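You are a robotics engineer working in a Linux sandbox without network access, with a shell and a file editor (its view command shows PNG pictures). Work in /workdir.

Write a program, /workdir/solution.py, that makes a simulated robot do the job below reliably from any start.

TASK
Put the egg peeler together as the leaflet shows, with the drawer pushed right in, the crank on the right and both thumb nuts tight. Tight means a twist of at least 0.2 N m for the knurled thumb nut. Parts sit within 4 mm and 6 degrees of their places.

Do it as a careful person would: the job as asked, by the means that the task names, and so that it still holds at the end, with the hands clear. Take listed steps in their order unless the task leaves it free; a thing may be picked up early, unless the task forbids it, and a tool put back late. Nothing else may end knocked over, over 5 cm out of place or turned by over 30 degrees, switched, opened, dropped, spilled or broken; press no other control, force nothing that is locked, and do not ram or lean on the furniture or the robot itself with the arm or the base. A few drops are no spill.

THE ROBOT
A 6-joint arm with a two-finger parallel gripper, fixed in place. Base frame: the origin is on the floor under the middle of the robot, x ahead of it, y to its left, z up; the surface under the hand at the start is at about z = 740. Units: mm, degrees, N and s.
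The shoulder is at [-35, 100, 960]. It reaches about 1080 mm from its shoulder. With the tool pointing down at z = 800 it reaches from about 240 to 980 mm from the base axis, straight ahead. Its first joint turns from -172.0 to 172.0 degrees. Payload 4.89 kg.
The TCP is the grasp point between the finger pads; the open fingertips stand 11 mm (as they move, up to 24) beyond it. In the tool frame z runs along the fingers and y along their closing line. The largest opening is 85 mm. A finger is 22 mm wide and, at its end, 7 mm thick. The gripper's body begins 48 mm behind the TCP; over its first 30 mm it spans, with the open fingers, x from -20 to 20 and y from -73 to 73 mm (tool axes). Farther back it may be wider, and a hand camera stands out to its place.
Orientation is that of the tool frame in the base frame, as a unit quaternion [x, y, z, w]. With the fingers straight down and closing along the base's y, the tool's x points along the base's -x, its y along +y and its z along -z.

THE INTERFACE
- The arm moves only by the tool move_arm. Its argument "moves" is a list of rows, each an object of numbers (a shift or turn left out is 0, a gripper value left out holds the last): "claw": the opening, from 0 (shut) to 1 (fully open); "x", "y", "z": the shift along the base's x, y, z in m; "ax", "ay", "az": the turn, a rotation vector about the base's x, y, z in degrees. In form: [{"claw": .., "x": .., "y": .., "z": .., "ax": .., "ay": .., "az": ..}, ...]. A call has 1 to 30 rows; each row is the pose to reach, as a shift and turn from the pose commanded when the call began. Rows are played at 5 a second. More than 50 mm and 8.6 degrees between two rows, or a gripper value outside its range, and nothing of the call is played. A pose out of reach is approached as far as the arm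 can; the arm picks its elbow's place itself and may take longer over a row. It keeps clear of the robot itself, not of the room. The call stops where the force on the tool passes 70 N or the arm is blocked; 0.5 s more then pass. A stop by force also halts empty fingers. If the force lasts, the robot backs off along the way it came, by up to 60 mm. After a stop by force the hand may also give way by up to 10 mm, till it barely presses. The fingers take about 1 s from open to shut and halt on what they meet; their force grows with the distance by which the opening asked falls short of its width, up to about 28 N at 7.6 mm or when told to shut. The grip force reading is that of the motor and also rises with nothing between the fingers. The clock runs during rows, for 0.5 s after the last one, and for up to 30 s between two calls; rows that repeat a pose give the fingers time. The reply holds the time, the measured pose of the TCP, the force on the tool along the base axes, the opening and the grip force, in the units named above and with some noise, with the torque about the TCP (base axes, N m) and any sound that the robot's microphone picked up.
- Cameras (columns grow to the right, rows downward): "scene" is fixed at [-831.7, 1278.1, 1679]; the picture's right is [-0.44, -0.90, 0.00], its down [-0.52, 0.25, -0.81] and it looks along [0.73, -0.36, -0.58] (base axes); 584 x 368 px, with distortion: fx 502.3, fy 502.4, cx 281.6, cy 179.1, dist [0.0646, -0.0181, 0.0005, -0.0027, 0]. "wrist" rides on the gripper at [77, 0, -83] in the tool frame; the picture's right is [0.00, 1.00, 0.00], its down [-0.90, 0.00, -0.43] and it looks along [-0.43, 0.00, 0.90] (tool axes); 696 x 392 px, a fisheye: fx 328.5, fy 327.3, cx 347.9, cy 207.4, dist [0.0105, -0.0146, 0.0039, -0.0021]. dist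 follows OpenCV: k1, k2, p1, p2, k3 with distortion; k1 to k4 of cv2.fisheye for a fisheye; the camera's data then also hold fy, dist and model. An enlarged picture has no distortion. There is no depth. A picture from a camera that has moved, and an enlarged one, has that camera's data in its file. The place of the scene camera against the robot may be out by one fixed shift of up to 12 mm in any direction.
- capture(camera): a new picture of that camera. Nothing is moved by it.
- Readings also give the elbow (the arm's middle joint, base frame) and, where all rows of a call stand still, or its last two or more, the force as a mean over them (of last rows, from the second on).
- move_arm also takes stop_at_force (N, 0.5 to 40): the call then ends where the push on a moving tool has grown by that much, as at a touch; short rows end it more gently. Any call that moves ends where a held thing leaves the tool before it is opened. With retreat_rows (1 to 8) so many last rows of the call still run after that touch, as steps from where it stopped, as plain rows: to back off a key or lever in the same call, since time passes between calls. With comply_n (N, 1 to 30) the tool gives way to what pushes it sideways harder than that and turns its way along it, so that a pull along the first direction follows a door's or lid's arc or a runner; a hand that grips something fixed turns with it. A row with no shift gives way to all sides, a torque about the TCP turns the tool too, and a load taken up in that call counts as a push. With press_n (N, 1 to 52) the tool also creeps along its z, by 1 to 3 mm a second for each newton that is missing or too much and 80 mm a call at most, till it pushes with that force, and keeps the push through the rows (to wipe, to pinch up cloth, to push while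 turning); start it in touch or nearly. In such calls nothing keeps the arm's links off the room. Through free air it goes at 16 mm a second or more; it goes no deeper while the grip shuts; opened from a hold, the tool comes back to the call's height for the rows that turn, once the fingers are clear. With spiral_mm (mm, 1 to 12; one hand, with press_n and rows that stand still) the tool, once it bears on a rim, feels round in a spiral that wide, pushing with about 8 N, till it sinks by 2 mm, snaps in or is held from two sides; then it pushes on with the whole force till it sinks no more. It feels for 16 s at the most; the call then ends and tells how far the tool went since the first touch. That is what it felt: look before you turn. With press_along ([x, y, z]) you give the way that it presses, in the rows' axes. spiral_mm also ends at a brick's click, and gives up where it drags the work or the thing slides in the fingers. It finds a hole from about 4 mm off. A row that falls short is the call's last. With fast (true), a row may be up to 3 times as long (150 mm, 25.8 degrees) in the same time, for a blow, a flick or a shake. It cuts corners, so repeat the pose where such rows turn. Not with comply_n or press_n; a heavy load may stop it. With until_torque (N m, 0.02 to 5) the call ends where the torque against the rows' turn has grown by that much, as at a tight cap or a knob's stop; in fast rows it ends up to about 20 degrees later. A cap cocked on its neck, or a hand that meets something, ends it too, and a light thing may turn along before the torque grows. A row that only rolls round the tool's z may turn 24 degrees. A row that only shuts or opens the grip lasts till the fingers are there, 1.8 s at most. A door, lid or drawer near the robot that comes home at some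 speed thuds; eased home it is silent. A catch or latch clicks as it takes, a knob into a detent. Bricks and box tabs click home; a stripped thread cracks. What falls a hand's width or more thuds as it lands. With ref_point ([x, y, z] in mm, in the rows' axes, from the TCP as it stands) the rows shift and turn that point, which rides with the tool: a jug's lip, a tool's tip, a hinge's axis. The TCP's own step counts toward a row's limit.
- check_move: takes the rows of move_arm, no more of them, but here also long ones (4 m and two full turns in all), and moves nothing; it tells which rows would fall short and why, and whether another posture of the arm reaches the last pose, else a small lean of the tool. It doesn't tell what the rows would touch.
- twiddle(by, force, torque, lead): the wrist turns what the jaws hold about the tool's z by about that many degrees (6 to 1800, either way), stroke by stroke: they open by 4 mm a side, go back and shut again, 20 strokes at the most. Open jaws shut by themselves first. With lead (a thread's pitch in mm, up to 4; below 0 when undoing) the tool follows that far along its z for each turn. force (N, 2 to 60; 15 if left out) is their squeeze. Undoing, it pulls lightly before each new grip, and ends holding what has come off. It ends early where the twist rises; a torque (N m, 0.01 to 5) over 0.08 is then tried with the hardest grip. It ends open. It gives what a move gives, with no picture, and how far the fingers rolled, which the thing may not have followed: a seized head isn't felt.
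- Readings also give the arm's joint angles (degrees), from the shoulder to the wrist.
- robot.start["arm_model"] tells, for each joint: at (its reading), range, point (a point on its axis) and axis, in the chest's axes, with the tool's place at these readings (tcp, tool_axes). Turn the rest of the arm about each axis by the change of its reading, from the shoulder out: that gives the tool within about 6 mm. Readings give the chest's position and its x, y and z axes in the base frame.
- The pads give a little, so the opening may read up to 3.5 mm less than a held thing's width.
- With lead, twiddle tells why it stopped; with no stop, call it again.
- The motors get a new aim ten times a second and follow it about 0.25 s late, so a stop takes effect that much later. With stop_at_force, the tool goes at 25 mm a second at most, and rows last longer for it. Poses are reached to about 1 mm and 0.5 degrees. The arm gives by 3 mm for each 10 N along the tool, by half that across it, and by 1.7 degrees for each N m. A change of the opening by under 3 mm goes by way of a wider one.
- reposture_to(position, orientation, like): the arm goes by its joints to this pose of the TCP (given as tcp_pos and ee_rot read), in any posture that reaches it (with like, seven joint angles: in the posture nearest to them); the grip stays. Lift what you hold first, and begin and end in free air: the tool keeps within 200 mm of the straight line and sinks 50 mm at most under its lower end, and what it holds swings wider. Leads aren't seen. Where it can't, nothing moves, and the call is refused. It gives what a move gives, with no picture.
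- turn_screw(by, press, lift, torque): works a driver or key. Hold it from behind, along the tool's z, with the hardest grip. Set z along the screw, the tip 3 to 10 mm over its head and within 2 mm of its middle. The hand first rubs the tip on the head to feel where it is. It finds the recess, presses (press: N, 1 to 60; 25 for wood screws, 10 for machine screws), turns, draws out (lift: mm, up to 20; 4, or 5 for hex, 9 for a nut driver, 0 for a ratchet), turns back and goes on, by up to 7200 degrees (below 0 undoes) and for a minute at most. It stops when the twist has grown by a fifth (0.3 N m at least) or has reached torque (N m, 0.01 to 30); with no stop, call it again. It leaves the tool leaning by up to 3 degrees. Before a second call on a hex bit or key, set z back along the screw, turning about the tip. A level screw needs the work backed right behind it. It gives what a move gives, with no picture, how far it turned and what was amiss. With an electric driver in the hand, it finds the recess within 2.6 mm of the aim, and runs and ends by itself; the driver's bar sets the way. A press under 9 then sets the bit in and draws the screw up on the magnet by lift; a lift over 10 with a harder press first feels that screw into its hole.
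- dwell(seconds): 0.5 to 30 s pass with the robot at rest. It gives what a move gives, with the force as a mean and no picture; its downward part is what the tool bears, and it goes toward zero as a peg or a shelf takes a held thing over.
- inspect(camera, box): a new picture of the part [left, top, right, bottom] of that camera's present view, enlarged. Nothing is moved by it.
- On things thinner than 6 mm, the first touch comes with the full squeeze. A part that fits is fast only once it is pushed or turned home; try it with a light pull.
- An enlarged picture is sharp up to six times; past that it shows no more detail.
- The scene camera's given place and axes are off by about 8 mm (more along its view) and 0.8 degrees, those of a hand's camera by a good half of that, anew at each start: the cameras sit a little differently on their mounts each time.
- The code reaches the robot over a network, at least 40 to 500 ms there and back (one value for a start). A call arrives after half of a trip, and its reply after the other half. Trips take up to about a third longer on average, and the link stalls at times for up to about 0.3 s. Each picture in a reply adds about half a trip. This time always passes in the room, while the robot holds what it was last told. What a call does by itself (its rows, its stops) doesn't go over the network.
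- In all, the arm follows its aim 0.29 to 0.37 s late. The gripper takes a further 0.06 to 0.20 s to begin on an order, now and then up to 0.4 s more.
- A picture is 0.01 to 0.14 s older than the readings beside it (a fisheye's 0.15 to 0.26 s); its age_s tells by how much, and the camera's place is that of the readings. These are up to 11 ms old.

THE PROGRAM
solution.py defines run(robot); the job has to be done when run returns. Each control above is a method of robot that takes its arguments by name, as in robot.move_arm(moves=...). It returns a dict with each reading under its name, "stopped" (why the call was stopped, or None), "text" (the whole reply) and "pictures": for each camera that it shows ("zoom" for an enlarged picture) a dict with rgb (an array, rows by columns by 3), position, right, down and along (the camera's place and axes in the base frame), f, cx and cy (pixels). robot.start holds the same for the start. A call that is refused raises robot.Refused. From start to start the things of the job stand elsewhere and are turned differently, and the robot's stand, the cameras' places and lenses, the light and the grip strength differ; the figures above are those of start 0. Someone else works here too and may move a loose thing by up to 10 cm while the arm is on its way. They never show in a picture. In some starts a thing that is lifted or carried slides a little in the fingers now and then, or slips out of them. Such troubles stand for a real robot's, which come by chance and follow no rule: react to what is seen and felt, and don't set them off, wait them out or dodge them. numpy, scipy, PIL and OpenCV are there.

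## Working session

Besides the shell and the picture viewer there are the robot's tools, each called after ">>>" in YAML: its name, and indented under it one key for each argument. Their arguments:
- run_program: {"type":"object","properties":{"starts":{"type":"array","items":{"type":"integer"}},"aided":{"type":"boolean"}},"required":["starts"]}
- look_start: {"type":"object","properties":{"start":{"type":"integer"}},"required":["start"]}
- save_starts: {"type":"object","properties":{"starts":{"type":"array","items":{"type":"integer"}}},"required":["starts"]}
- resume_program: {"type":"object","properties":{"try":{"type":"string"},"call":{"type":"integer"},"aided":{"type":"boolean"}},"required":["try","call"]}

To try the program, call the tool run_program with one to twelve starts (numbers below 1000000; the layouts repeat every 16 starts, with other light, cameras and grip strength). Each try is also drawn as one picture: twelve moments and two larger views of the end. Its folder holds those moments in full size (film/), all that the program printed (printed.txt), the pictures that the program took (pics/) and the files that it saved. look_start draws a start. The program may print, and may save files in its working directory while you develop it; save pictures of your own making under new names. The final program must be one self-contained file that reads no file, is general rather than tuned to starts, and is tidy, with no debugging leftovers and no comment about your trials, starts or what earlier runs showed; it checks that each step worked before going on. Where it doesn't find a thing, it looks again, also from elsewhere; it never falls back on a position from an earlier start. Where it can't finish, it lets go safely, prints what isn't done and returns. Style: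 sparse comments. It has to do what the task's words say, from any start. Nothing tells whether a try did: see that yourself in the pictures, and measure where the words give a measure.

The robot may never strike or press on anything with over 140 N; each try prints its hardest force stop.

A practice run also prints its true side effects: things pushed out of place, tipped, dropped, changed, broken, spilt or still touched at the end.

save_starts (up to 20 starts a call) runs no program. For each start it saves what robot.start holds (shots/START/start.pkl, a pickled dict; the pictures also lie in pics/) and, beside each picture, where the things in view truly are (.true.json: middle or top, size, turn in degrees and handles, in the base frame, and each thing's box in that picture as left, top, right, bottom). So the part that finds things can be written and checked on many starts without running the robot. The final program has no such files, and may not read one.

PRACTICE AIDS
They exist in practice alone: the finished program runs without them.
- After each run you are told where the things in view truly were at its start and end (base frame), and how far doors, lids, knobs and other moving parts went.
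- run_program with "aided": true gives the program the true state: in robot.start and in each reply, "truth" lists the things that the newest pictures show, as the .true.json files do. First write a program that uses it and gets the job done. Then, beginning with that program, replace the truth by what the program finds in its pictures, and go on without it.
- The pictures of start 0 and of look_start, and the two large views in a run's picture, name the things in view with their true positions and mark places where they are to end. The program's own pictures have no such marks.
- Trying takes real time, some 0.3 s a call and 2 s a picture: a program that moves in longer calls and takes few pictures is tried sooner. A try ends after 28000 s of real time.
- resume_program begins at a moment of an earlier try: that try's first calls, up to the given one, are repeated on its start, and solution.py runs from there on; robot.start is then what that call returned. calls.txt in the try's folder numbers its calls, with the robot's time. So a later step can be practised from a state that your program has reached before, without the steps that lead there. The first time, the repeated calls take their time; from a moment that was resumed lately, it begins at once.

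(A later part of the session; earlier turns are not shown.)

```bash
cd /workdir && cat src/e_arm.py src/f_bench.py
```

```text
# ---------------------------------------------------------------- the arm

TABLE, MAX_GAP, SWING_RADIUS, WRIST_RADIUS, STEEP = 740.0, 85.0, 740.0, 43.0, 33.0


class Arm:
    """Moves the tool along straight paths, and takes the hand camera's pictures."""

    def __init__(self, robot):
        self.robot, self.reading = robot, robot.start
        self.aim, self.landings = self.T, np.full(2, 4)
        self.mount = np.eye(4)
        self.lens = View(robot.start['pictures']['wrist'])
        model = robot.start['arm_model']
        points, axis = np.array(model['point']), np.array(model['axis'][1])
        flat = points - np.outer(points @ axis, axis)
        self.shoulder = points[0] + robot.start['chest position']
        self.span = norm(flat[3] - flat[1]) + norm(flat[4] - flat[3])
        self.offset, self.wrist = (points[6] - points[0]) @ axis, norm(flat[6] - flat[4] - (flat[6] - flat[4])[2] * Z)
        self.length = (points[4] - model['tcp']) @ -np.array(model['tool_axes'][2])
        scene = View(robot.start['pictures']['scene'])
        self.middle = self.outward(scene.on_level(scene.centre, TABLE))

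    @property
    def T(self):
        T = pose(*self.reading['tcp_pos'])
        T[:3, :3] = Rotation.from_quat(self.reading['ee_rot']).as_matrix()
        return T

    @property
    def gap(self):
        return self.reading['finger_gap']

    @property
    def force(self):
        return np.array(self.reading.get('mean force', self.reading['ft_force']))

    @property
    def torque(self):
        return np.array(self.reading['ft_torque'])

    @property
    def relaxed(self):
        return norm(self.force) < 5 and norm(self.torque) < 0.4

    def links(self, T):
        """The wrist's centre at T, the first joint's angle, and the directions of the wrist's two links."""
        centre = T[:3, 3] - self.length * T[:3, 2]
        w = centre - self.shoulder
        first = bearing(w) - np.degrees(np.arcsin(min(1.0, self.offset / norm(w[:2]))))
        side = direction(first + 90)
        return centre, first, side, unit(np.cross(side, T[:3, 2]))

    def posture(self, T):
        """The first and last joint's angles at T, and the reach that is left."""
        centre, first, side, link = self.links(T)
        last = np.degrees(np.arctan2(np.cross(link, T[:3, 0]) @ T[:3, 2], link @ T[:3, 0]))
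        return first, last, self.span - norm(centre - self.shoulder + self.wrist * link - self.offset * side)

    def wrist_balls(self, T):
        """The centres of balls that enclose the wrist and the end of the forearm."""
        centre, _, side, link = self.links(T)
        bend = centre + (self.wrist + 10) * link
        end = centre + self.wrist * link - (self.offset + 15) * side
        corners = [centre + 100 * T[:3, 2], centre - 20 * T[:3, 2], bend, end, end + 150 * unit(self.shoulder + 500 * Z - end)]
        return np.linspace(corners[:-1], corners[1:], 5).reshape(-1, 3)

    def reaches(self, T, spare=6.0, turn=170.0):
        (centre, _, side, _), (_, last, left) = self.links(T), self.posture(T)
        steady = abs(side @ T[:3, 2]) < 0.87 and T[2, 2] < 0.05 and abs(T[2, 0]) < 0.985
        near = min(norm(point[:2] - self.shoulder[:2]) for point in (centre, T[:3, 3]))
        return steady and left > spare and abs(last) < turn and near > 260

    def outward(self, point):
        return bearing(point[:2] - self.shoulder[:2])

    def polar(self, radius, angle, z):
        """A point about the base; angle 0 is toward the table's middle."""
        return self.shoulder * [1, 1, 0] + radius * direction(self.middle + angle) + z * Z

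    def within_reach(self, T):
        """T drawn toward the base as far as it takes."""
        T = T.copy()
        while self.posture(T)[2] < 8 and norm(T[:2, 3] - self.shoulder[:2]) > 300:
            T[:3, 3] -= 5 * direction(self.outward(T[:3, 3]))
        return T

    def unwound(self, T):
        first, last, _ = self.posture(T)
        angles = tool_angles(T)
        angles[0] = first - last + wrap(angles[0] - first + last)
        return np.r_[T[:3, 3], angles]

    def call(self, name, **arguments):
        try:
            self.reading = getattr(self.robot, name)(**arguments)
        except self.robot.Refused as error:
            raise Trouble(f'{name} was refused: {error}')
        return self.reading

    def lose_aim(self):
        self.aim, self.landings = self.T, np.ones(2, int)

    def play(self, poses, gap=None, **options):
        """One call; returns why it stopped, or None."""
        rows = []
        for T in poses:
            turn = Rotation.from_matrix(T[:3, :3] @ self.aim[:3, :3].T).as_rotvec(degrees=True)
            values = map(float, [*(T[:3, 3] - self.aim[:3, 3]) / 1000, *turn])
            rows.append(dict(zip(('x', 'y', 'z', 'ax', 'ay', 'az'), values)))
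            if gap is not None:
                rows[-1]['claw'] = float(np.clip(gap / MAX_GAP, 0, 1))
        start = self.aim
        stopped = self.call('move_arm', moves=rows, **options)['stopped']
        self.aim = poses[-1].copy()
        touch = re.search(r"row (\d+).*on the row's line", stopped or '')
        if touch:
            path = [start, *poses[:int(touch[1])]]
            ways = [(path[-1] - T)[:3, 3] for T in path[::-1]]
            self.aim, way = path[-1].copy(), unit(next((way for way in ways if norm(way) > 0.01), Z))
            self.aim[:3, 3] += way * ((self.T - self.aim)[:3, 3] @ way)
        elif stopped:
            self.lose_aim()
            if 'left the tool' in stopped:
                raise Trouble('it slipped out of the fingers')
        miss = untwist(inv(self.aim) @ self.T).reshape(2, 3)
        if (norm(miss) > [6.5, 2]).any() and (stopped or self.relaxed):
            self.lose_aim()
        elif not stopped and self.relaxed:
            # The motors land about their aim, so the mean landing tells where that aim is.
            moved = np.max([norm(untwist(inv(start) @ T).reshape(2, 3)) for T in poses], 0) > [10, 3]
            self.landings = np.minimum(self.landings + moved, 10)
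            self.aim = self.aim @ twist((miss * (moved / self.landings)[:, None]).ravel())
        return stopped

    def move(self, *targets, gap=None, step=45.0, turn=8.0, rest=1, free=False, **options):
        """Straight through the targets. Only in free air may the wrist take the long way round."""
        poses, a = [], self.unwound(self.aim)
        for target in targets:
            b = self.unwound(target)
            if not free and (abs(b[3] - a[3]) > 180 or self.posture(target)[2] < 0):
                raise Trouble('a pose is out of reach')
            n = int(max(1, np.ceil(norm(b[:3] - a[:3]) / step), np.ceil(np.abs(b[3:] - a[3:]).sum() / turn)))
            poses += [tool(v[:3], *v[3:]) for v in np.linspace(a, b, n + 1)[1:]]
            a = b
        poses += poses[-1:] * rest
        while poses:
            turned = [norm(untwist(inv(self.aim) @ T)[3:]) for T in poses[:30]]
            n = next((i for i, angle in enumerate(turned) if angle > 165), len(turned))
            stopped = self.play(poses[:n], gap, **options)
            if stopped:
                return stopped
            poses = poses[n:]
        return None

    def go(self, *targets, **options):
        stopped = self.move(*targets, **options)
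        if stopped:
            raise Trouble(f'the arm was stopped: {stopped}')

    def grip(self, gap):
        self.play([self.aim] * 3, gap)
        return self.gap

    def drawn_in(self, T):
        """T drawn toward the table's middle, where the wrist has room to turn."""
        T, middle = T.copy(), self.polar(SWING_RADIUS - 90, 0, T[2, 3])
        while norm(T[:2, 3] - self.shoulder[:2]) > SWING_RADIUS:
            T[:3, 3] += 5 * unit(middle - T[:3, 3])
        return self.within_reach(T)

    def travel(self, target, height, **options):
        """Up to the height, across, and down to the target; wide turns are made nearer to the base."""
        def column(T):
            rise = max(0.0, height - T[2, 3])
            top = self.within_reach(raised(T, rise))
            while rise > 0 and self.posture(raised(T, rise))[2] < 8:
                rise -= 5
            swing = self.drawn_in(upright(top) if lean(T) > STEEP else top)
            return [raised(T, max(rise, 0)), top, swing if wide else top]
        change = self.unwound(target) - self.unwound(self.aim)
        wide = abs(change[3]) > 25 or norm(change[:2]) > 200 or norm(change[4:]) > 50
        way = [self.aim, *column(self.aim), *column(target)[::-1], target]
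        self.go(*[b for a, b in zip(way, way[1:]) if np.abs(a - b).max() > 1e-3] or [target], free=True, **options)

    def square_up(self, T, tolerance):
        """Swings the wrist to and fro until it lands on T's heading."""
        self.go(T)
        for attempt in range(10):
            if abs(untwist(self.T @ inv(T))[5]) < tolerance:
                break
            self.go(tool(T[:3, 3], *tool_angles(T) + (3.5 + 0.3 * attempt) * (-1) ** attempt * X), T)

    def look(self, points=None, whole=False):
        """The whole picture, or enlarged: the part of it that holds the points, or its whole middle."""
        if points is None and not whole:
            picture = self.robot.capture(camera='wrist')['pictures']['wrist']
        else:
            self.lens.T = self.T @ CAMERA @ self.mount
            size = np.array(self.lens.rgb.shape[1::-1])
            uv = np.array([(0, 0), size]) if whole else self.lens.project(points)
            low, high = (uv.min(0) - 12).clip([120, 0], size - [180, 60]), (uv.max(0) + 12).clip(60, size - [120, 0])
            box = [int(v) for v in (*low, *np.maximum(high, low + 60))]
            picture = self.robot.inspect(camera='wrist', box=box)['pictures']['zoom']
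        return View(picture, self.T[:3, 3], self.gap, self.mount)

    def viewpoint(self, target, distance, yaw, pitch, floor):
        """A pose above the floor level from which the camera sees the target, leaning outward if reach asks for it."""
        axis = np.cross(direction(self.outward(target)), Z)
        for extra, angle in itertools.product(range(0, 400, 20), range(0, 50, 5)):
            T = twist(np.r_[0, 0, 0, axis * angle]) @ tool((0, 0, 0), yaw, pitch)
            T[:3, 3] = target - apply(T @ CAMERA, (distance + extra) * np.array([0, -0.17, 0.98]))
            if self.reaches(T) and T[2, 3] >= floor:
                return T
        return None


# ---------------------------------------------------------------- what lies where

WOOD_TOP, STAND_TOP = 23.0, 6.0
# A fallen part is righted in stages. These are the pitches and rolls at which it may be let go, with their costs.
STAGES = {NUT: [(12, 0, 0.3), (24, 0, 0.6), (80, 0, 2.3), (90, 0, 2), (100, 0, 2.3), (180, 0, 8)],
          FUNNEL: [(90, 0, 2), (180, 0, 8)], BAR: [(90, 0, 2), (0, 90, 2)], PIPE: [(0, 90, 0)]}


class Part:
    """A loose part. A fallen one may lie any way up; bumps are where the fingers met something on the way to it."""

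    def __init__(self, shape, T, fallen=False):
        self.shape, self.T, self.fallen, self.stubborn, self.bumps = shape, T, fallen, 0.0, np.zeros((0, 4))

    def __iter__(self):
        return iter((self.shape, self.T))

    @property
    def centre(self):
        return apply(self.T, middle(self.shape))

    def matches(self, other):
        return self.shape is other.shape and norm(self.centre - other.centre) < 10

    def found_at(self, T, table):
        """Takes the pose, of those that look alike, which is nearest to a plain rest or to the last one."""
        shape, kind = self.shape, KINDS[self.shape]
        if shape is ROLLER:
            T = pose(*T[:3, 3], heading(T), -np.degrees(np.arcsin(T[2, 0])))
        if not kind.period:
            T = pose(*T[:3, 3], bearing(T[:, 2]), tilt(T))
        if shape in (GUARD, BAR):
            T = min(T, rolled_over(shape, T, 180), key=lambda T: norm((T - self.T)[:2, 3]) - 200 * T[2, 2])
        height = min(np.add([kind.on_table[2, 3], *kind.heights], table), key=lambda z: abs(z - T[2, 3]))
        rest = pose(*apply(T, middle(shape))[:2], height, heading(T)) @ pose(*-middle(shape)[:2])
        self.fallen = norm(apply(rest, shape.points) - apply(T, shape.points)).max() > 3
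        self.T = T if self.fallen else rest


def frame_box(F):
    return apply(F, list(itertools.product((-WALL_OUT, WALL_OUT), (-HALF_DEPTH, HALF_DEPTH), (0, WALL_TOP))))


class Bench:
    """The frame, the parts in it and about it, and maps of the rest of the table."""

    def __init__(self, arm):
        self.arm, self.F, self.loose, self.fitted, self.astray = arm, None, [], [], []
        self.missing = [kind.shape for kind in KINDS.values() for _ in range(kind.count)]
        self.tours, self.calibrated = 0, False

    @property
    def table(self):
        return TABLE if self.F is None else self.F[2, 3]

    @property
    def top(self):
        """The level of the highest thing that the hand passes over."""
        return max(apply(T, shape.points)[:, 2].max() for shape, T in self.built())

    def built(self):
        return [(FRAME, self.F), *((shape, self.F @ T) for shape, T in self.fitted)]

    def things(self, but=None):
        return [*self.built()[but is FRAME:], *(part for part in self.loose if part is not but)]

    def tour(self):
        """Whole pictures from three arcs over the table; each tour takes them from other places."""
        arm, views = self.arm, []
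        aside, inward = (0, 11, -11, 22, -22)[self.tours % 5], 50 * (self.tours % 2)
        self.tours += 1
        for radius, pitch, fan in ((520, -3, (-28, 0, 28)), (690, 0, (22, 0, -22)), (865, 8, (-30, -10, 10, 30))):
            for angle in np.add(fan, aside):
                T = arm.within_reach(tool(arm.polar(radius - inward, angle, TABLE + 310), arm.middle + angle, pitch))
                if views:
                    arm.go(T, rest=2)
                else:
                    arm.travel(T, TABLE + 310, gap=6, rest=2)
                views.append(arm.look())
        return views

    def views(self, centre, points, sides, hang=None):
        """Pictures of the points. A held part hangs so far under the tool; without one the fingers are opened."""
        arm, views = self.arm, []
        floor = max(TABLE + 230, self.top + 36 + (hang or 24) if self.calibrated else 0)
        for turn, pitch, distance in sides:
            T = arm.viewpoint(centre, distance, arm.outward(centre) + turn, pitch, floor)
            if T is not None:
                arm.travel(T, floor + 20, gap=None if hang else MAX_GAP, rest=2)
                views.append(arm.look(points))
        return views

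    def frame_views(self, F, sides, hang=None):
        return self.views(apply(F, 90 * Z), footprint(FRAME, F, 15 * self.calibrated), sides, hang)

    def find_frame(self, wide):
        """Finds the frame and, by it, how the camera sits on the hand."""
        centre = self.arm.polar(720, 0, TABLE)
        rough = Survey(wide, TABLE, centre).frame(Grid([centre], 620, 3))
        rough = self.F if rough is None else rough
        if rough is None:
            return
        views = self.frame_views(rough, ((-140, -30, 280), (-75, 0, 250), (0, -25, 340), (0, 15, 240), (75, 0, 250)))
        fit = calibrate(rough, views[2::-1] + views[3:], wide)
        note('calibrate', fit)  #dev
        if fit.support > 0.5:
            self.F, self.arm.mount, self.calibrated = fit.T, fit.mount, True

    def follow_frame(self, guess, hang=None):
        """Measures the frame anew near the guess; returns whether it is there."""
        views = self.frame_views(guess, ((-75, 0, 230), (0, -10, 260), (75, 0, 230)), hang)
        T = scan(FRAME, guess, views, (30, 30, 0, 0, 0, 12), (2, 2, 1, 1, 1, 1.5))
        others = [(shape, T @ seat) for shape, seat in self.fitted]
        fit = refine(FRAME, T, views, (5, 5, 0, 0, 0, 3), others)
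        note('follow', fit, untwist(inv(guess) @ fit.T))  #dev
        if fit.support > 0.45:
            self.F = fit.T
        return fit.support > 0.45

    def survey(self, needed):
        """Finds the frame and the loose parts, and looks again from elsewhere while a needed one is missing."""
        wide, placed = [], False
        for _ in range(3):
            wide += self.tour()
            if not placed:
                placed = self.calibrated and self.follow_frame(self.F)
            if not placed:
                self.calibrated = False
                self.find_frame(wide)
                placed = self.calibrated
            if placed:
                self.read(wide)
                if not any(map(self.lost, needed)):
                    return
        if not placed:
            raise Trouble('the frame is not to be seen')

    def of(self, shape):
        return [part for part in self.loose if part.shape is shape]

    def lost(self, shape):
        return len(self.of(shape)) < self.missing.count(shape)

    def book(self, shape, seat):
        self.fitted.append((shape, seat))
        self.missing.remove(shape)
        self.astray = [part for part in self.astray if self.lost(part.shape)]

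    def read(self, views):
        centre, before = self.arm.polar(720, 0, self.table), self.loose
        grid = self.grid = Grid([centre], 620, 3)
        survey = Survey(views, self.table, centre)
        survey.mask(frame_box(self.F))
        radius = norm(grid.xy - self.arm.shoulder[:2])
        allowed = (radius > 330) & (radius < 1200) & ~grid.hull(footprint(FRAME, self.F, 3))
        self.loose = [Part(*found) for found in survey.parts(self.missing, grid, allowed, self.built())]
        note('loose', [(p.shape.name, untwist(p.T)[[0, 1, 2, 5]].round(1).tolist()) for p in self.loose])  #dev
        self.astray += [part for part in before if part.fallen or self.lost(part.shape) and not any(map(part.matches, self.loose))]
        known = [part for part in before if part not in self.astray]
        for part in list(self.astray):
            if self.seek(part, known, views) or not self.lost(part.shape):
                self.astray.remove(part)
                known.append(part)
        self.map_table(Survey(views, self.table, centre))

    def seek(self, part, known, views):
        """Looks for a part that may have fallen: in the wide pictures, and then closely."""
        shape, last, fits = part.shape, np.r_[part.centre[:2], self.table], []
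        kept = [other for other in self.loose if other.shape is not shape or any(map(other.matches, known))]
        others, places = [*self.built(), *kept], [last, *(last + 330 * direction(a) for a in range(0, 360, 60))]
        places[1:1] = [other.centre for other in self.loose if other not in kept]
        for place in places:
            near = sorted(views[-20:], key=lambda view: norm(view.on_level(0.8 * view.centre, self.table) - place))
            if 300 < norm(place[:2] - self.arm.shoulder[:2]) < 1200 and all(fit.merit < 0.14 for fit in fits):
                fits.append(Survey(near[:5], self.table, place).seek(KINDS[shape], place, 250, others))
                note('seek wide', shape.name, fits[-1], fits[-1].merit, apply(fits[-1].T, middle(shape)), lean(fits[-1].T))  #dev
        hints = [(fit.T, 80) for fit in sorted(fits, key=lambda fit: -fit.merit)[:2] if fit.merit > 0.06]
        if norm(last - self.F[:3, 3]) < 125:
            hints.insert(0, (part.T, 80))
        found = self.examine(part, [*hints, (part.T, 140)], others)
        if found:
            self.loose = [*kept, part]
        return found

    def examine(self, part, hints, others):
        """Finds a part, any way up, in pictures from several sides; each hint is a pose and a radius about it."""
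        shape, merit, best = part.shape, 0.13, None
        for guess, radius in hints:
            centre = apply(guess, middle(shape))
            centre[2] = self.table + 15 if radius > 100 else centre[2]
            size = max(radius, radius - 50 + norm(shape.points - middle(shape)).max())
            sides = [(turn, pitch, 200 + size / 2) for turn, pitch in ((-100, 12), (0, -25), (0, 18), (100, 12))]
            views = self.views(centre, centre + rectangle((-size, size), (-size, size)), sides)
            if len(views) < 2:
                continue
            fit = Survey(views, self.table, centre).seek(KINDS[shape], centre, radius, others, [guess])
            note('seek close', shape.name, fit, fit.merit, apply(fit.T, middle(shape)), fit.T[:3, 2], view=views[0], draw=[(shape, fit.T)])  #dev
            for view in views[1:]: note('  also', view=view, draw=[(shape, fit.T)])  #dev
            if fit.merit > merit:
                merit, best = fit.merit, fit.T
            if merit > 0.26:
                break
        if best is not None:
            part.found_at(best, self.table)
        return best is not None

    def map_table(self, survey):
        """Tells the open table from wooden rests and from unknown things, which count as tall."""
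        grid, base = self.grid, self.arm.shoulder * [1, 1, 0]
        boxes = [frame_box(self.F), *(footprint(*part) for part in self.loose)]
        wood = ndimage.binary_opening(survey.share(grid.level(self.table + 12), WOOD) > 0.5, disc(1))
        labels, _ = ndimage.label(wood)
        near = labels[grid.distance(grid.hull(np.vstack(boxes))) < 60]
        self.wood = ndimage.binary_fill_holes(wood & np.isin(labels, near))
        tops = np.where(areas(self.wood) * grid.cell ** 2 > 15000, STAND_TOP, WOOD_TOP)
        self.rests = np.dstack([grid.xy, self.table + tops, 0 * tops])[self.wood][::2]
        known = np.any([self.wood, *(grid.hull(footprint(*thing)) for thing in self.things())], 0)
        bare = survey.bare(grid)
        table = areas(ndimage.binary_opening(bare, disc(4))) * grid.cell ** 2 > 30000
        other = ~table & (grid.distance(known) > 16) & (grid.distance(survey.screened(grid, boxes)) > 8)
        labels, _ = ndimage.label(other, np.ones((3, 3)))
        rough = np.bincount(labels.ravel(), ~bare.ravel())[labels] * grid.cell ** 2
        centres = np.array([T[:3, 3] for _, T in self.things()])
        beyond = grid.hull(np.vstack([*boxes, base + 1.8 * (centres - base)]))
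        unknown = areas((labels > 0) & (rough > 3000) & beyond) * grid.cell ** 2 > 3000
        unknown = np.any([unknown[grid.index(base[:2] + k * (grid.xy - base[:2]))] for k in np.arange(1, 0.8, -0.01)], 0)
        self.unknown = (grid.distance(grid.distance(unknown) > 60) > 60) & beyond & ~known
        self.open = beyond & ~self.unknown & ~self.wood
        heights = np.minimum(60 + 2.0 * grid.distance(~self.unknown), 270)
        self.tall = np.dstack([grid.xy, self.table + heights, 0 * heights])[::3, ::3][self.unknown[::3, ::3]]

    def obstacles(self, but=None, wood=True):
        """Points with radii that outline all things."""
        points = [np.c_[apply(T, shape.points), shape.radii] for shape, T in self.things(but)]
        if wood:
            points.append(np.insert(self.grid.level(self.table + WOOD_TOP)[self.wood][::3], 3, 0, axis=1))
        return np.vstack([*points, self.tall])

    def covered(self, part):
        """Whether another loose part reaches over this one."""
        own = apply(part.T, part.shape.points)
        points = np.vstack([own[:0], *(apply(other.T, other.shape.points) for other in self.loose if other is not part)])
        return (self.grid.hull(own)[self.grid.index(points)] & (points[:, 2] > own[:, 2].max() + 5)).any()

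    def free_places(self, part, frames):
        """Poses on the open table for the part, with costs, away from the frame at any of these poses."""
        grid, shape, kind = self.grid, part.shape, KINDS[part.shape]
        taken = np.any([~self.open, *(grid.hull(footprint(FRAME, F)) for F in frames)], 0)
        taken |= norm(grid.xy - self.arm.shoulder[:2]) > 960
        if shape is not DRAWER:
            front = -250 if DRAWER in self.missing else -80
            taken |= grid.hull(apply(frames[-1], rectangle((-170, 170), (front, 65))))
        for other in self.loose:
            if other.fallen and other is not part:
                taken |= grid.hull(footprint(*other, 50))
                if other.shape is GUARD and shape is not PIPE:
                    taken |= grid.hull(apply(self.F, rectangle((-230, 230), (-480, -150))))
        room = grid.distance(np.any([taken, *(grid.hull(footprint(*thing)) for thing in self.things(part))], 0))
        elbow = grid.distance(np.any([self.unknown, *(grid.hull(footprint(FRAME, F)) for F in (self.F, frames[-1]))], 0))
        cells = grid.level(self.table)[::4, ::4].reshape(-1, 3)
        cells = cells[np.abs(norm(cells[:, :2] - self.arm.shoulder[:2]) - 645) < 245]
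        rests = [] if shape is PIPE else [(kind.on_table, 0)]
        stages = STAGES.get(shape, ()) if part.fallen else [(0, 90, 16)] * (shape is PIPE)
        for (pitch, roll, extra), sign in itertools.product(stages, (-1, 1)):
            rest = tipped(shape, sign * pitch, sign * roll)
            no_gain = tilt(rest) > 45 and norm(np.abs(rest[2, :3]) - np.abs(part.T[2, :3])) < 0.7
            rests.append((rest, extra + 7 * (no_gain and shape is not PIPE)))
        if shape is GUARD:
            return []
        low, high = np.sort(footprint(shape, rests[0][0]), axis=0)[[0, -1]]
        patch = rectangle(*(np.linspace(a, b, 2 + int((b - a) / 15)) for a, b in zip(low[:2], high[:2])))
        places, far, wide = [], 760 if part.fallen else 840, 70 if part.fallen else 35
        for yaw in range(0, 360, 15 if kind.period else 45):
            T = pose(yaw=yaw)
            margin = room[grid.index(cells[:, None] + apply(T, patch))].min(1)
            pinch = cells + apply(T, (0, -70 * (shape is DRAWER), 0))
            cost = (1.4 * (1 - margin / wide).clip(0) + 0.03 * (100 - elbow[grid.index(pinch)]).clip(0)
                    + norm(cells - part.T[:3, 3]) / 600 + 0.01 * (norm(pinch - self.arm.polar(0, 0, self.table)) - far).clip(0))
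            order = np.argsort(cost + 100 * (margin <= 10))
            order = order[np.sort(np.unique(cells[order] // 100, axis=0, return_index=True)[1])[:4]]
            for i, (rest, extra) in itertools.product(order[margin[order] > 10], rests):
                P = pose(*cells[i]) @ T @ rest
                awkward = 1 + P[:3, 2] @ direction(self.arm.outward(cells[i])) + 3 * ((P.T @ part.T)[2, 2] > 0.8)
                places.append((P, cost[i] + extra + awkward * (lean(P) > 45)))
        return sorted(places, key=lambda place: place[1])[:None if part.fallen else 30]
```

```bash
cd /workdir && cat src/g_grips.py src/h_plan.py
```

```text
# ---------------------------------------------------------------- choosing a grip

PICK_PLAY, RELEASE_PLAY = 12.0, 8.0


def hand_boxes(gap):
    """Half of the hand as boxes that run back from a front face: x range, y range, front."""
    tip, half = tip_length(gap), gap / 2
    return np.array([(-11, 11, half, half + 7, tip), (-11, 11, half, half + 14, tip - 8),
                     (-18, 18, half, half + 30, tip - 36), (-20, 20, 0, 58 + 0.18 * gap, -48),
                     (-55, 38, 0, 32, -70), (-28, 28, 0, 38, -70), (0, 100, 0, 25, -65), (-70, 70, 0, 70, -185)])


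def lowest(T, gap):
    """The level of the hand's lowest corner."""
    x0, x1, _, y1, front = hand_boxes(gap).T
    return T[2, 3] + (np.minimum(T[2, 0] * x0, T[2, 0] * x1) - abs(T[2, 1]) * y1 + T[2, 2] * front).min()


def clearance(T, gap, points, table):
    """The least distance of the hand at T from the points and from the table."""
    x0, x1, y0, y1, front = hand_boxes(gap).T
    points = points[norm(points[:, :2] - T[:2, 3] + 80 * T[:2, 2]) < 170]
    x, y, z = ((points[:, :3] - T[:3, 3]) @ T[:3, :3]).T[..., None].astype(np.float32)
    gaps = np.array([np.maximum(x0 - x, x - x1), np.maximum(y0 - abs(y), abs(y) - y1), z - front])
    distance = np.sqrt((gaps.clip(0) ** 2).sum(0)) + gaps.max(0).clip(None, 0) - points[:, 3:]
    return min(distance.min(initial=np.inf), lowest(T, gap) - table + 1)


def wrist_clearance(balls, points, table):
    """The same for the wrist, with each point taken as the top of a column."""
    apart = (balls[:, None] - points[:, :3]).clip([-np.inf, -np.inf, 0])
    return min((norm(apart) - points[:, 3]).min(), balls[:, 2].min() - table) - WRIST_RADIUS


class Grip:
    """A pinch, in the part's axes; the fingertips reach depth beyond its point."""

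    def __init__(self, point, yaw, width, depth, pitch=0.0, roll=0.0, cost=0.0):
        self.width, self.pitch, self.cost = width, pitch, cost
        self.pinch = tool(point, yaw, pitch, roll)
        self.ahead = tip_length(width) - depth
        self.T = self.pinch @ pose(z=-self.ahead)


def upright_grips(point, yaws, width, depth, pitches, slack=0.0, cost=0.0):
    """Grips whose lowest corner is level with that of the unpitched one, give or take the slack."""
    return [Grip(point, yaw, width, depth - max(0.0, 11 * np.sin(np.radians(abs(pitch))) - slack), pitch, cost=cost)
            for yaw in yaws for size in pitches for pitch in {size, -size}]


def steep_grips(yaw, width, *rows):
    """Grips for a part that has fallen over, each given as pitch, height and depth."""
    return [Grip((0, 0, z), yaw, width, depth, sign * pitch, cost=0.5 + abs(pitch % 90 - 45) / 60)
            for pitch, z, depth in rows for sign in (-1, 1)]


def flat_grips():
    """Across the whole height of a guard that lies on its face."""
    return [Grip((x, 0, 37.5), yaw + swing, 75, depth - abs(swing) / 6, roll=roll, cost=cost + (8 - depth) / 4)
            for x, swing, cost in ((0, 0, 0), (25, 0, 0.4), (50, 0, 0.8), (0, 15, 2), (0, 25, 3), (25, 20, 3.5))
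            for x, swing in {(a * x, b * swing) for a in (-1, 1) for b in (-1, 1)}
            for depth in (4.5, 8) for yaw in (0, 180) for roll in (-90, 90)]


def round_grips(xs, yaws):
    return [Grip((x, 0, 0), yaw, 29.6, depth, pitch, cost=0.1 * (8 - depth) + 0.02 * abs(x - xs[0]))
            for x in xs for yaw in yaws for depth in (8, 4) for pitch in range(-24, 25, 8)]


def rolled(grip, shape, roll):
    turn = rolled_over(shape, pose(), roll)
    grip.pinch, grip.T = turn @ grip.pinch, turn @ grip.T
    return grip


def tube_grips():
    """Across the pipe's tube from any side, only to lay it elsewhere."""
    return [Grip((x, 0, 68.3), yaw, 7.7, depth, roll=roll, cost=x / 30 + 0.2 * (7 - depth))
            for x in (25, 45) for yaw in (0, 180) for depth in (7, 3) for roll in range(-180, 180, 15)]


def slanting_grips():
    """For a bar that lies on its side: it is stood on end, taken by its other faces and laid flat."""
    return [rolled(Grip((-x * sign, 0, 13), 0, width, depth, pitch * sign, cost=0.5 + abs(x - 20) / 40), BAR, roll)
            for width, depth, pitch, roll in ((18, 3, 45, 0), (16, 3, 45, 90), (16, 9, 0, 90))
            for sign in (-1, 1) for x in (20, 0, 45)]


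FLIPS = [pose(), pose(yaw=180)]
ALL_ROUND = [pose(yaw=yaw) for yaw in range(0, 360, 15)]
SYMMETRIES = {DRAWER: [pose()], SPIRAL: [pose()], GUARD: FLIPS, PIPE: FLIPS, NUT: ALL_ROUND, FUNNEL: ALL_ROUND,
              BAR: [rolled_over(BAR, flip, roll) for flip in FLIPS for roll in (0, 180)],
              ROLLER: [flip @ pose(roll=roll) for flip in FLIPS for roll in range(-36, 37, 6)]}
GRIPS = {
    DRAWER: upright_grips((0, -70.75, 21), (0, 180), 24.5, 12, (0, 10, 20), 2),
    ROLLER: round_grips((0,), (0,)),
    SPIRAL: [rolled(grip, SPIRAL, roll) for roll in range(-180, 180, 8) for grip in round_grips((25,), (0, 180))],
    BAR: [grip for x in (0, -20, 20, -36, 36)
          for grip in upright_grips((x, 0, 8), (0,), 18, 5, (0, 8, 16, 24), 0, abs(x) / 40)] + slanting_grips(),
    NUT: upright_grips((0, 0, 9.5), (0,), 24.6, 5.5, (0, 10, 20, 30), 2)
    + steep_grips(0, 24.6, (45, 12.3, 4.8), (60, 13, 5), (75, 13.5, 5), (90, 14, 5), (110, 9, 5), (135, 2.4, 4.8),
                  (155, 4.5, 5), (180, 5.5, 5.5))
    + [Grip((0, 0, 7.35), 90, 14.7, 5, roll=roll, cost=1.5) for roll in (-90, 90)],
    GUARD: [grip for x, z, cost in ((0, 54, 0), (0, 61, 1), (-15, 58, 2), (15, 58, 2))
            for grip in upright_grips((x, 0, z), (0,), 3.6, 17, (0, 10, 20), 5, cost)] + flat_grips(),
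    PIPE: upright_grips((0, 0, 82), (90,), 19.2, 7.5, (0, 8, 16, 24), 5)
    + steep_grips(90, 19.2, (35, 80, 4), (45, 77, 1), (60, 85.5, 3.5), (75, 85, 6)),
    FUNNEL: upright_grips((0, 0, 54), (0,), 52.6, 10, (0, 8, 16, 24), 5)
    + steep_grips(0, 52.6, *((pitch, 52, 10) for pitch in (34, 45, 60, 75, 90, 110, 135, 155, 180)))}


class Transfer:
    """The best way to take a part to one of several poses, each given with its cost."""

    def __init__(self, bench, part, targets, lift, grips=None):
        self.bench, self.part, self.cost = bench, part, np.inf
        on_rest = part.fallen or part.shape is ROLLER and part.T[2, 3] > bench.table + 18
        here, there = np.vstack([bench.obstacles(part, not on_rest), part.bumps]), bench.obstacles(part)
        covered = part.fallen and bench.covered(part)
        sources = [(part.T @ symmetry, 20.0 * covered) for symmetry in SYMMETRIES[part.shape]]
        floor = bench.table + STAND_TOP * (part.fallen and bench.wood[bench.grid.index(part.centre)])
        doubtful = bench.rests if part.fallen else None
        for grip in sorted(grips or GRIPS[part.shape], key=lambda grip: grip.cost + 0.03 * abs(grip.pitch)):
            limit = self.cost - grip.cost
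            first, source = self.best(sources, grip, PICK_PLAY, here, floor, 40, limit, doubtful)
            second, target = self.best(targets, grip, RELEASE_PLAY, there, bench.table, lift, limit - first)
            if first + second < limit:
                self.cost, self.grip, self.source, self.target = grip.cost + first + second, grip, source, target

    def best(self, options, grip, play, points, floor, lift, limit, doubtful=None):
        arm, best = self.bench.arm, (np.inf, None)
        for P, cost in options:
            T = P @ grip.T
            back, cost = T @ pose(z=-65), cost + 0.03 * max(lean(T), 2 * lean(T) - 45)
            if cost < min(limit, best[0]) and all(arm.reaches(t, 8, 166) for t in (T, raised(T, lift), back)):
                room = clearance(T, grip.width + play, points, floor)
                if lean(T) > STEEP:
                    balls = np.vstack([arm.wrist_balls(T), arm.wrist_balls(back)])
                    room = min(room, wrist_clearance(balls, points, self.bench.table) - 4)
                cost += 0.3 * max(0.0, 4 - room) ** 2 + 0.02 * max(0.0, 15 - room) + abs(arm.posture(T)[1]) / 1000
                cost += 0.03 * max(0.0, 20 - arm.posture(raised(T, lift))[2])
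                if doubtful is not None:
                    cost += np.clip(1 - clearance(T, grip.width + play, doubtful, 0), 0, 2) * 2.5
                best = min(best, (cost, P), key=lambda option: option[0])
        return best


class Held(Turned):
    """A part in the fingers, in the axes of the pinch. A plate is seen edge-on, and may have slid by the slack."""

    def __init__(self, part, grip):
        super().__init__(part.shape, inv(grip.pinch))
        self.part, self.grip, self.pinch = part, grip, pose(z=grip.ahead)
        self.slack = 20.0 * (grip.width < 4)

    @property
    def T(self):
        """The part in the tool's axes."""
        return self.pinch @ self.local

    def tool_for(self, P):
        """The tool's pose that brings the part to P; a spiral may stay as it has rolled in the fingers."""
        return P @ pose(roll=untwist(self.grip.T @ self.T)[3] * (self.shape is SPIRAL)) @ inv(self.T)


# ---------------------------------------------------------------- planning room for the drawer

MOVING_COST = {DRAWER: 2.5, NUT: 1.5, BAR: 1.3, ROLLER: 2.0, SPIRAL: 3.0, FUNNEL: 6.0}


class FramePlan:
    """Where to walk the frame to, so that its front is free and within reach, and which parts to put aside for it.

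    The frame is too heavy to lift. It turns in steps about pivots near its middle, so each step may also shift it.
    """
    CELL, HALF, TURN, TURNS = 5.0, 36, 7.5, 48

    def __init__(self, bench):
        self.bench, self.parts = bench, [part for part in bench.loose if part.shape in MOVING_COST]
        self.grid = grid = Grid([bench.F[:3, 3]], self.CELL * (self.HALF + 64), self.CELL)
        at = bench.grid.index(grid.xy)
        standing = [footprint(*part) for part in bench.loose if part.shape not in MOVING_COST]
        tall = np.any([bench.unknown[at], *map(grid.hull, standing)], 0)
        masks = [tall | ~bench.open[at], tall, *(grid.hull(footprint(*part)) for part in self.parts)]
        self.spectra = fft.rfft2(np.array(masks, np.float32))
        self.inner = slice(64, 64 + 2 * self.HALF + 1)
        self.centres = grid.xy[self.inner, self.inner]
        self.bits = 1 << np.arange(len(self.parts))
        costs = [MOVING_COST[part.shape] + part.stubborn for part in self.parts]
        self.weights = ((np.arange(1 << len(self.parts))[:, None] & self.bits) > 0) @ costs
        _, _, cost, mask = (a[self.HALF, self.HALF] for a in self.layer(0, 3))
        self.cost, self.path = cost + self.weights[mask], []
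        if self.cost > 1:
            mask = self.search(mask)
        self.aside = [part for part, bit in zip(self.parts, self.bits) if mask & bit]

    def overlap(self, yaw, *rectangles):
        """For each place of the frame, the area that each mask has within these rectangles of the frame's."""
        middle = pose(*self.centres[self.HALF, self.HALF], 0, yaw)
        stamp = np.any([self.grid.hull(apply(middle, rectangle(*r))) for r in rectangles], 0).astype(np.float32)
        areas = fft.irfft2(self.spectra * fft.rfft2(fft.ifftshift(stamp)).conj())
        return np.rint(areas[:, self.inner, self.inner]) * self.CELL ** 2

    def layer(self, turn, margin):
        """For one heading: the cost of passing and the parts in the way, and the same for staying there."""
        yaw = heading(self.bench.F) + turn * self.TURN
        x, y = WALL_OUT + margin, HALF_DEPTH + margin
        body = self.overlap(yaw, ((-x, x), (-y, y)))
        about = self.overlap(yaw, ((-x - 35, x + 35), (-y - 35, y + 35)))
        way = self.overlap(yaw, ((-100 - margin, 100 + margin), (-196 - margin, 0)), ((-22 - margin, 22 + margin), (-232 - margin, 0)))
        air = self.overlap(yaw, ((-105, 105), (-270, 0)), ((0, 170 + margin), (-15, 95)))

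        def radius(x, y):
            return norm(self.centres + apply(pose(yaw=yaw), (x, y, 0))[:2] - self.bench.arm.shoulder[:2])
        passing = body[0] / 100 + about[0] / 1e5 + 0.05 * (radius(0, 0) - 880).clip(0)
        beyond = np.max([radius(0, 0) - 850, radius(0, -215) - 910, radius(-POST_X, -POST_Y) - 890,
                         radius(POST_X, -POST_Y) - 890, 420 - radius(0, -270)], 0) + margin
        staying = way[0] / 10 + (air[1] + about[1]) / 1000 + 2 * beyond.clip(0) + 0.01 * (beyond + 40).clip(0)
        blocking = way[2:] > 0
        for i, part in enumerate(self.parts):
            blocking[i] = blocking[i] & (part.shape is not DRAWER) | (air[2 + i] > 0) & (part.shape is FUNNEL)
            pinch = apply(part.T, (0, -70 * (part.shape is DRAWER), 0))[:2]
            local = (pinch - self.centres) @ pose(yaw=yaw)[:2, :2]
            room = norm((np.abs(local) - [WALL_OUT, HALF_DEPTH]).clip(0))
            staying += ~blocking[i] * (0.008 * (80 - room).clip(0))
            blocking[i] |= room < 36 + margin
        return passing, np.tensordot(self.bits, body[2:] > 0, 1), staying, np.tensordot(self.bits, blocking, 1)

    def shifts(self, turn):
        """The cells by which a step may shift the frame: more across its panels than along them."""
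        cells = np.array(list(itertools.product(range(-2, 3), repeat=2)))
        local = cells * self.CELL @ pose(yaw=heading(self.bench.F) + turn * self.TURN)[:2, :2]
        return cells[norm(local / [5.5, 12.0]) <= 1]

    def search(self, best_mask):
        """Sweeps through the headings once for each grip, carrying along which parts each way disturbs."""
        passing, touched, staying, blocking = map(np.array, zip(*(self.layer(turn, 9) for turn in range(self.TURNS))))
        cost, mask = np.full(passing.shape, np.inf), np.zeros(passing.shape, int)
        cost[0, self.HALF, self.HALF] = 0
        sweeps = []
        for _ in range(4):
            results = [self.sweep(cost + 1, mask.copy(), sense, passing, touched) for sense in (1, -1)]
            totals = [c + self.weights[m] for c, m, _ in results]
            which = (totals[1] < totals[0]).astype(int)
            cost, mask = (np.choose(which, [result[k] for result in results]) for k in (0, 1))
            sweeps.append((which, [result[2] for result in results]))
            total = cost + staying + self.weights[mask | blocking]
            end = np.unravel_index(total.argmin(), total.shape)
            if total[end] < self.cost:
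                self.cost, self.path = total[end], self.trace(end, sweeps)
                best_mask = mask[end] | blocking[end]
        return best_mask

    def sweep(self, cost, mask, sense, passing, touched):
        came = np.full(cost.shape + (2,), 99, np.int8)
        for k in range(self.TURNS + self.TURNS // 2):
            a, b = k * sense % self.TURNS, (k + 1) * sense % self.TURNS
            padded, marks = np.pad(cost[a], 2, constant_values=np.inf), np.pad(mask[a], 2)
            for shift in self.shifts((k + 0.5) * sense):
                window = tuple(slice(2 - d, 2 - d + len(cost[a])) for d in shift)
                c, m = padded[window] + passing[b] + 0.09 + 0.004 * shift @ shift, marks[window] | touched[b]
                better = c + self.weights[m] < cost[b] + self.weights[mask[b]]
                cost[b][better], mask[b][better], came[b][better] = c[better], m[better], shift
        return cost, mask, came

    def trace(self, state, sweeps):
        """The way to a state, as (sense, pose) after each step."""
        path = []
        for which, came in sweeps[::-1]:
            sense, came = 1 - 2 * which[state], came[which[state]]
            while came[state][0] != 99:
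                turn, *cell = state
                path.append((sense, pose(*self.centres[tuple(cell)], self.bench.table, heading(self.bench.F) + turn * self.TURN)))
                state = ((turn - sense) % self.TURNS, *(cell - came[state]))
        return path[::-1]
```

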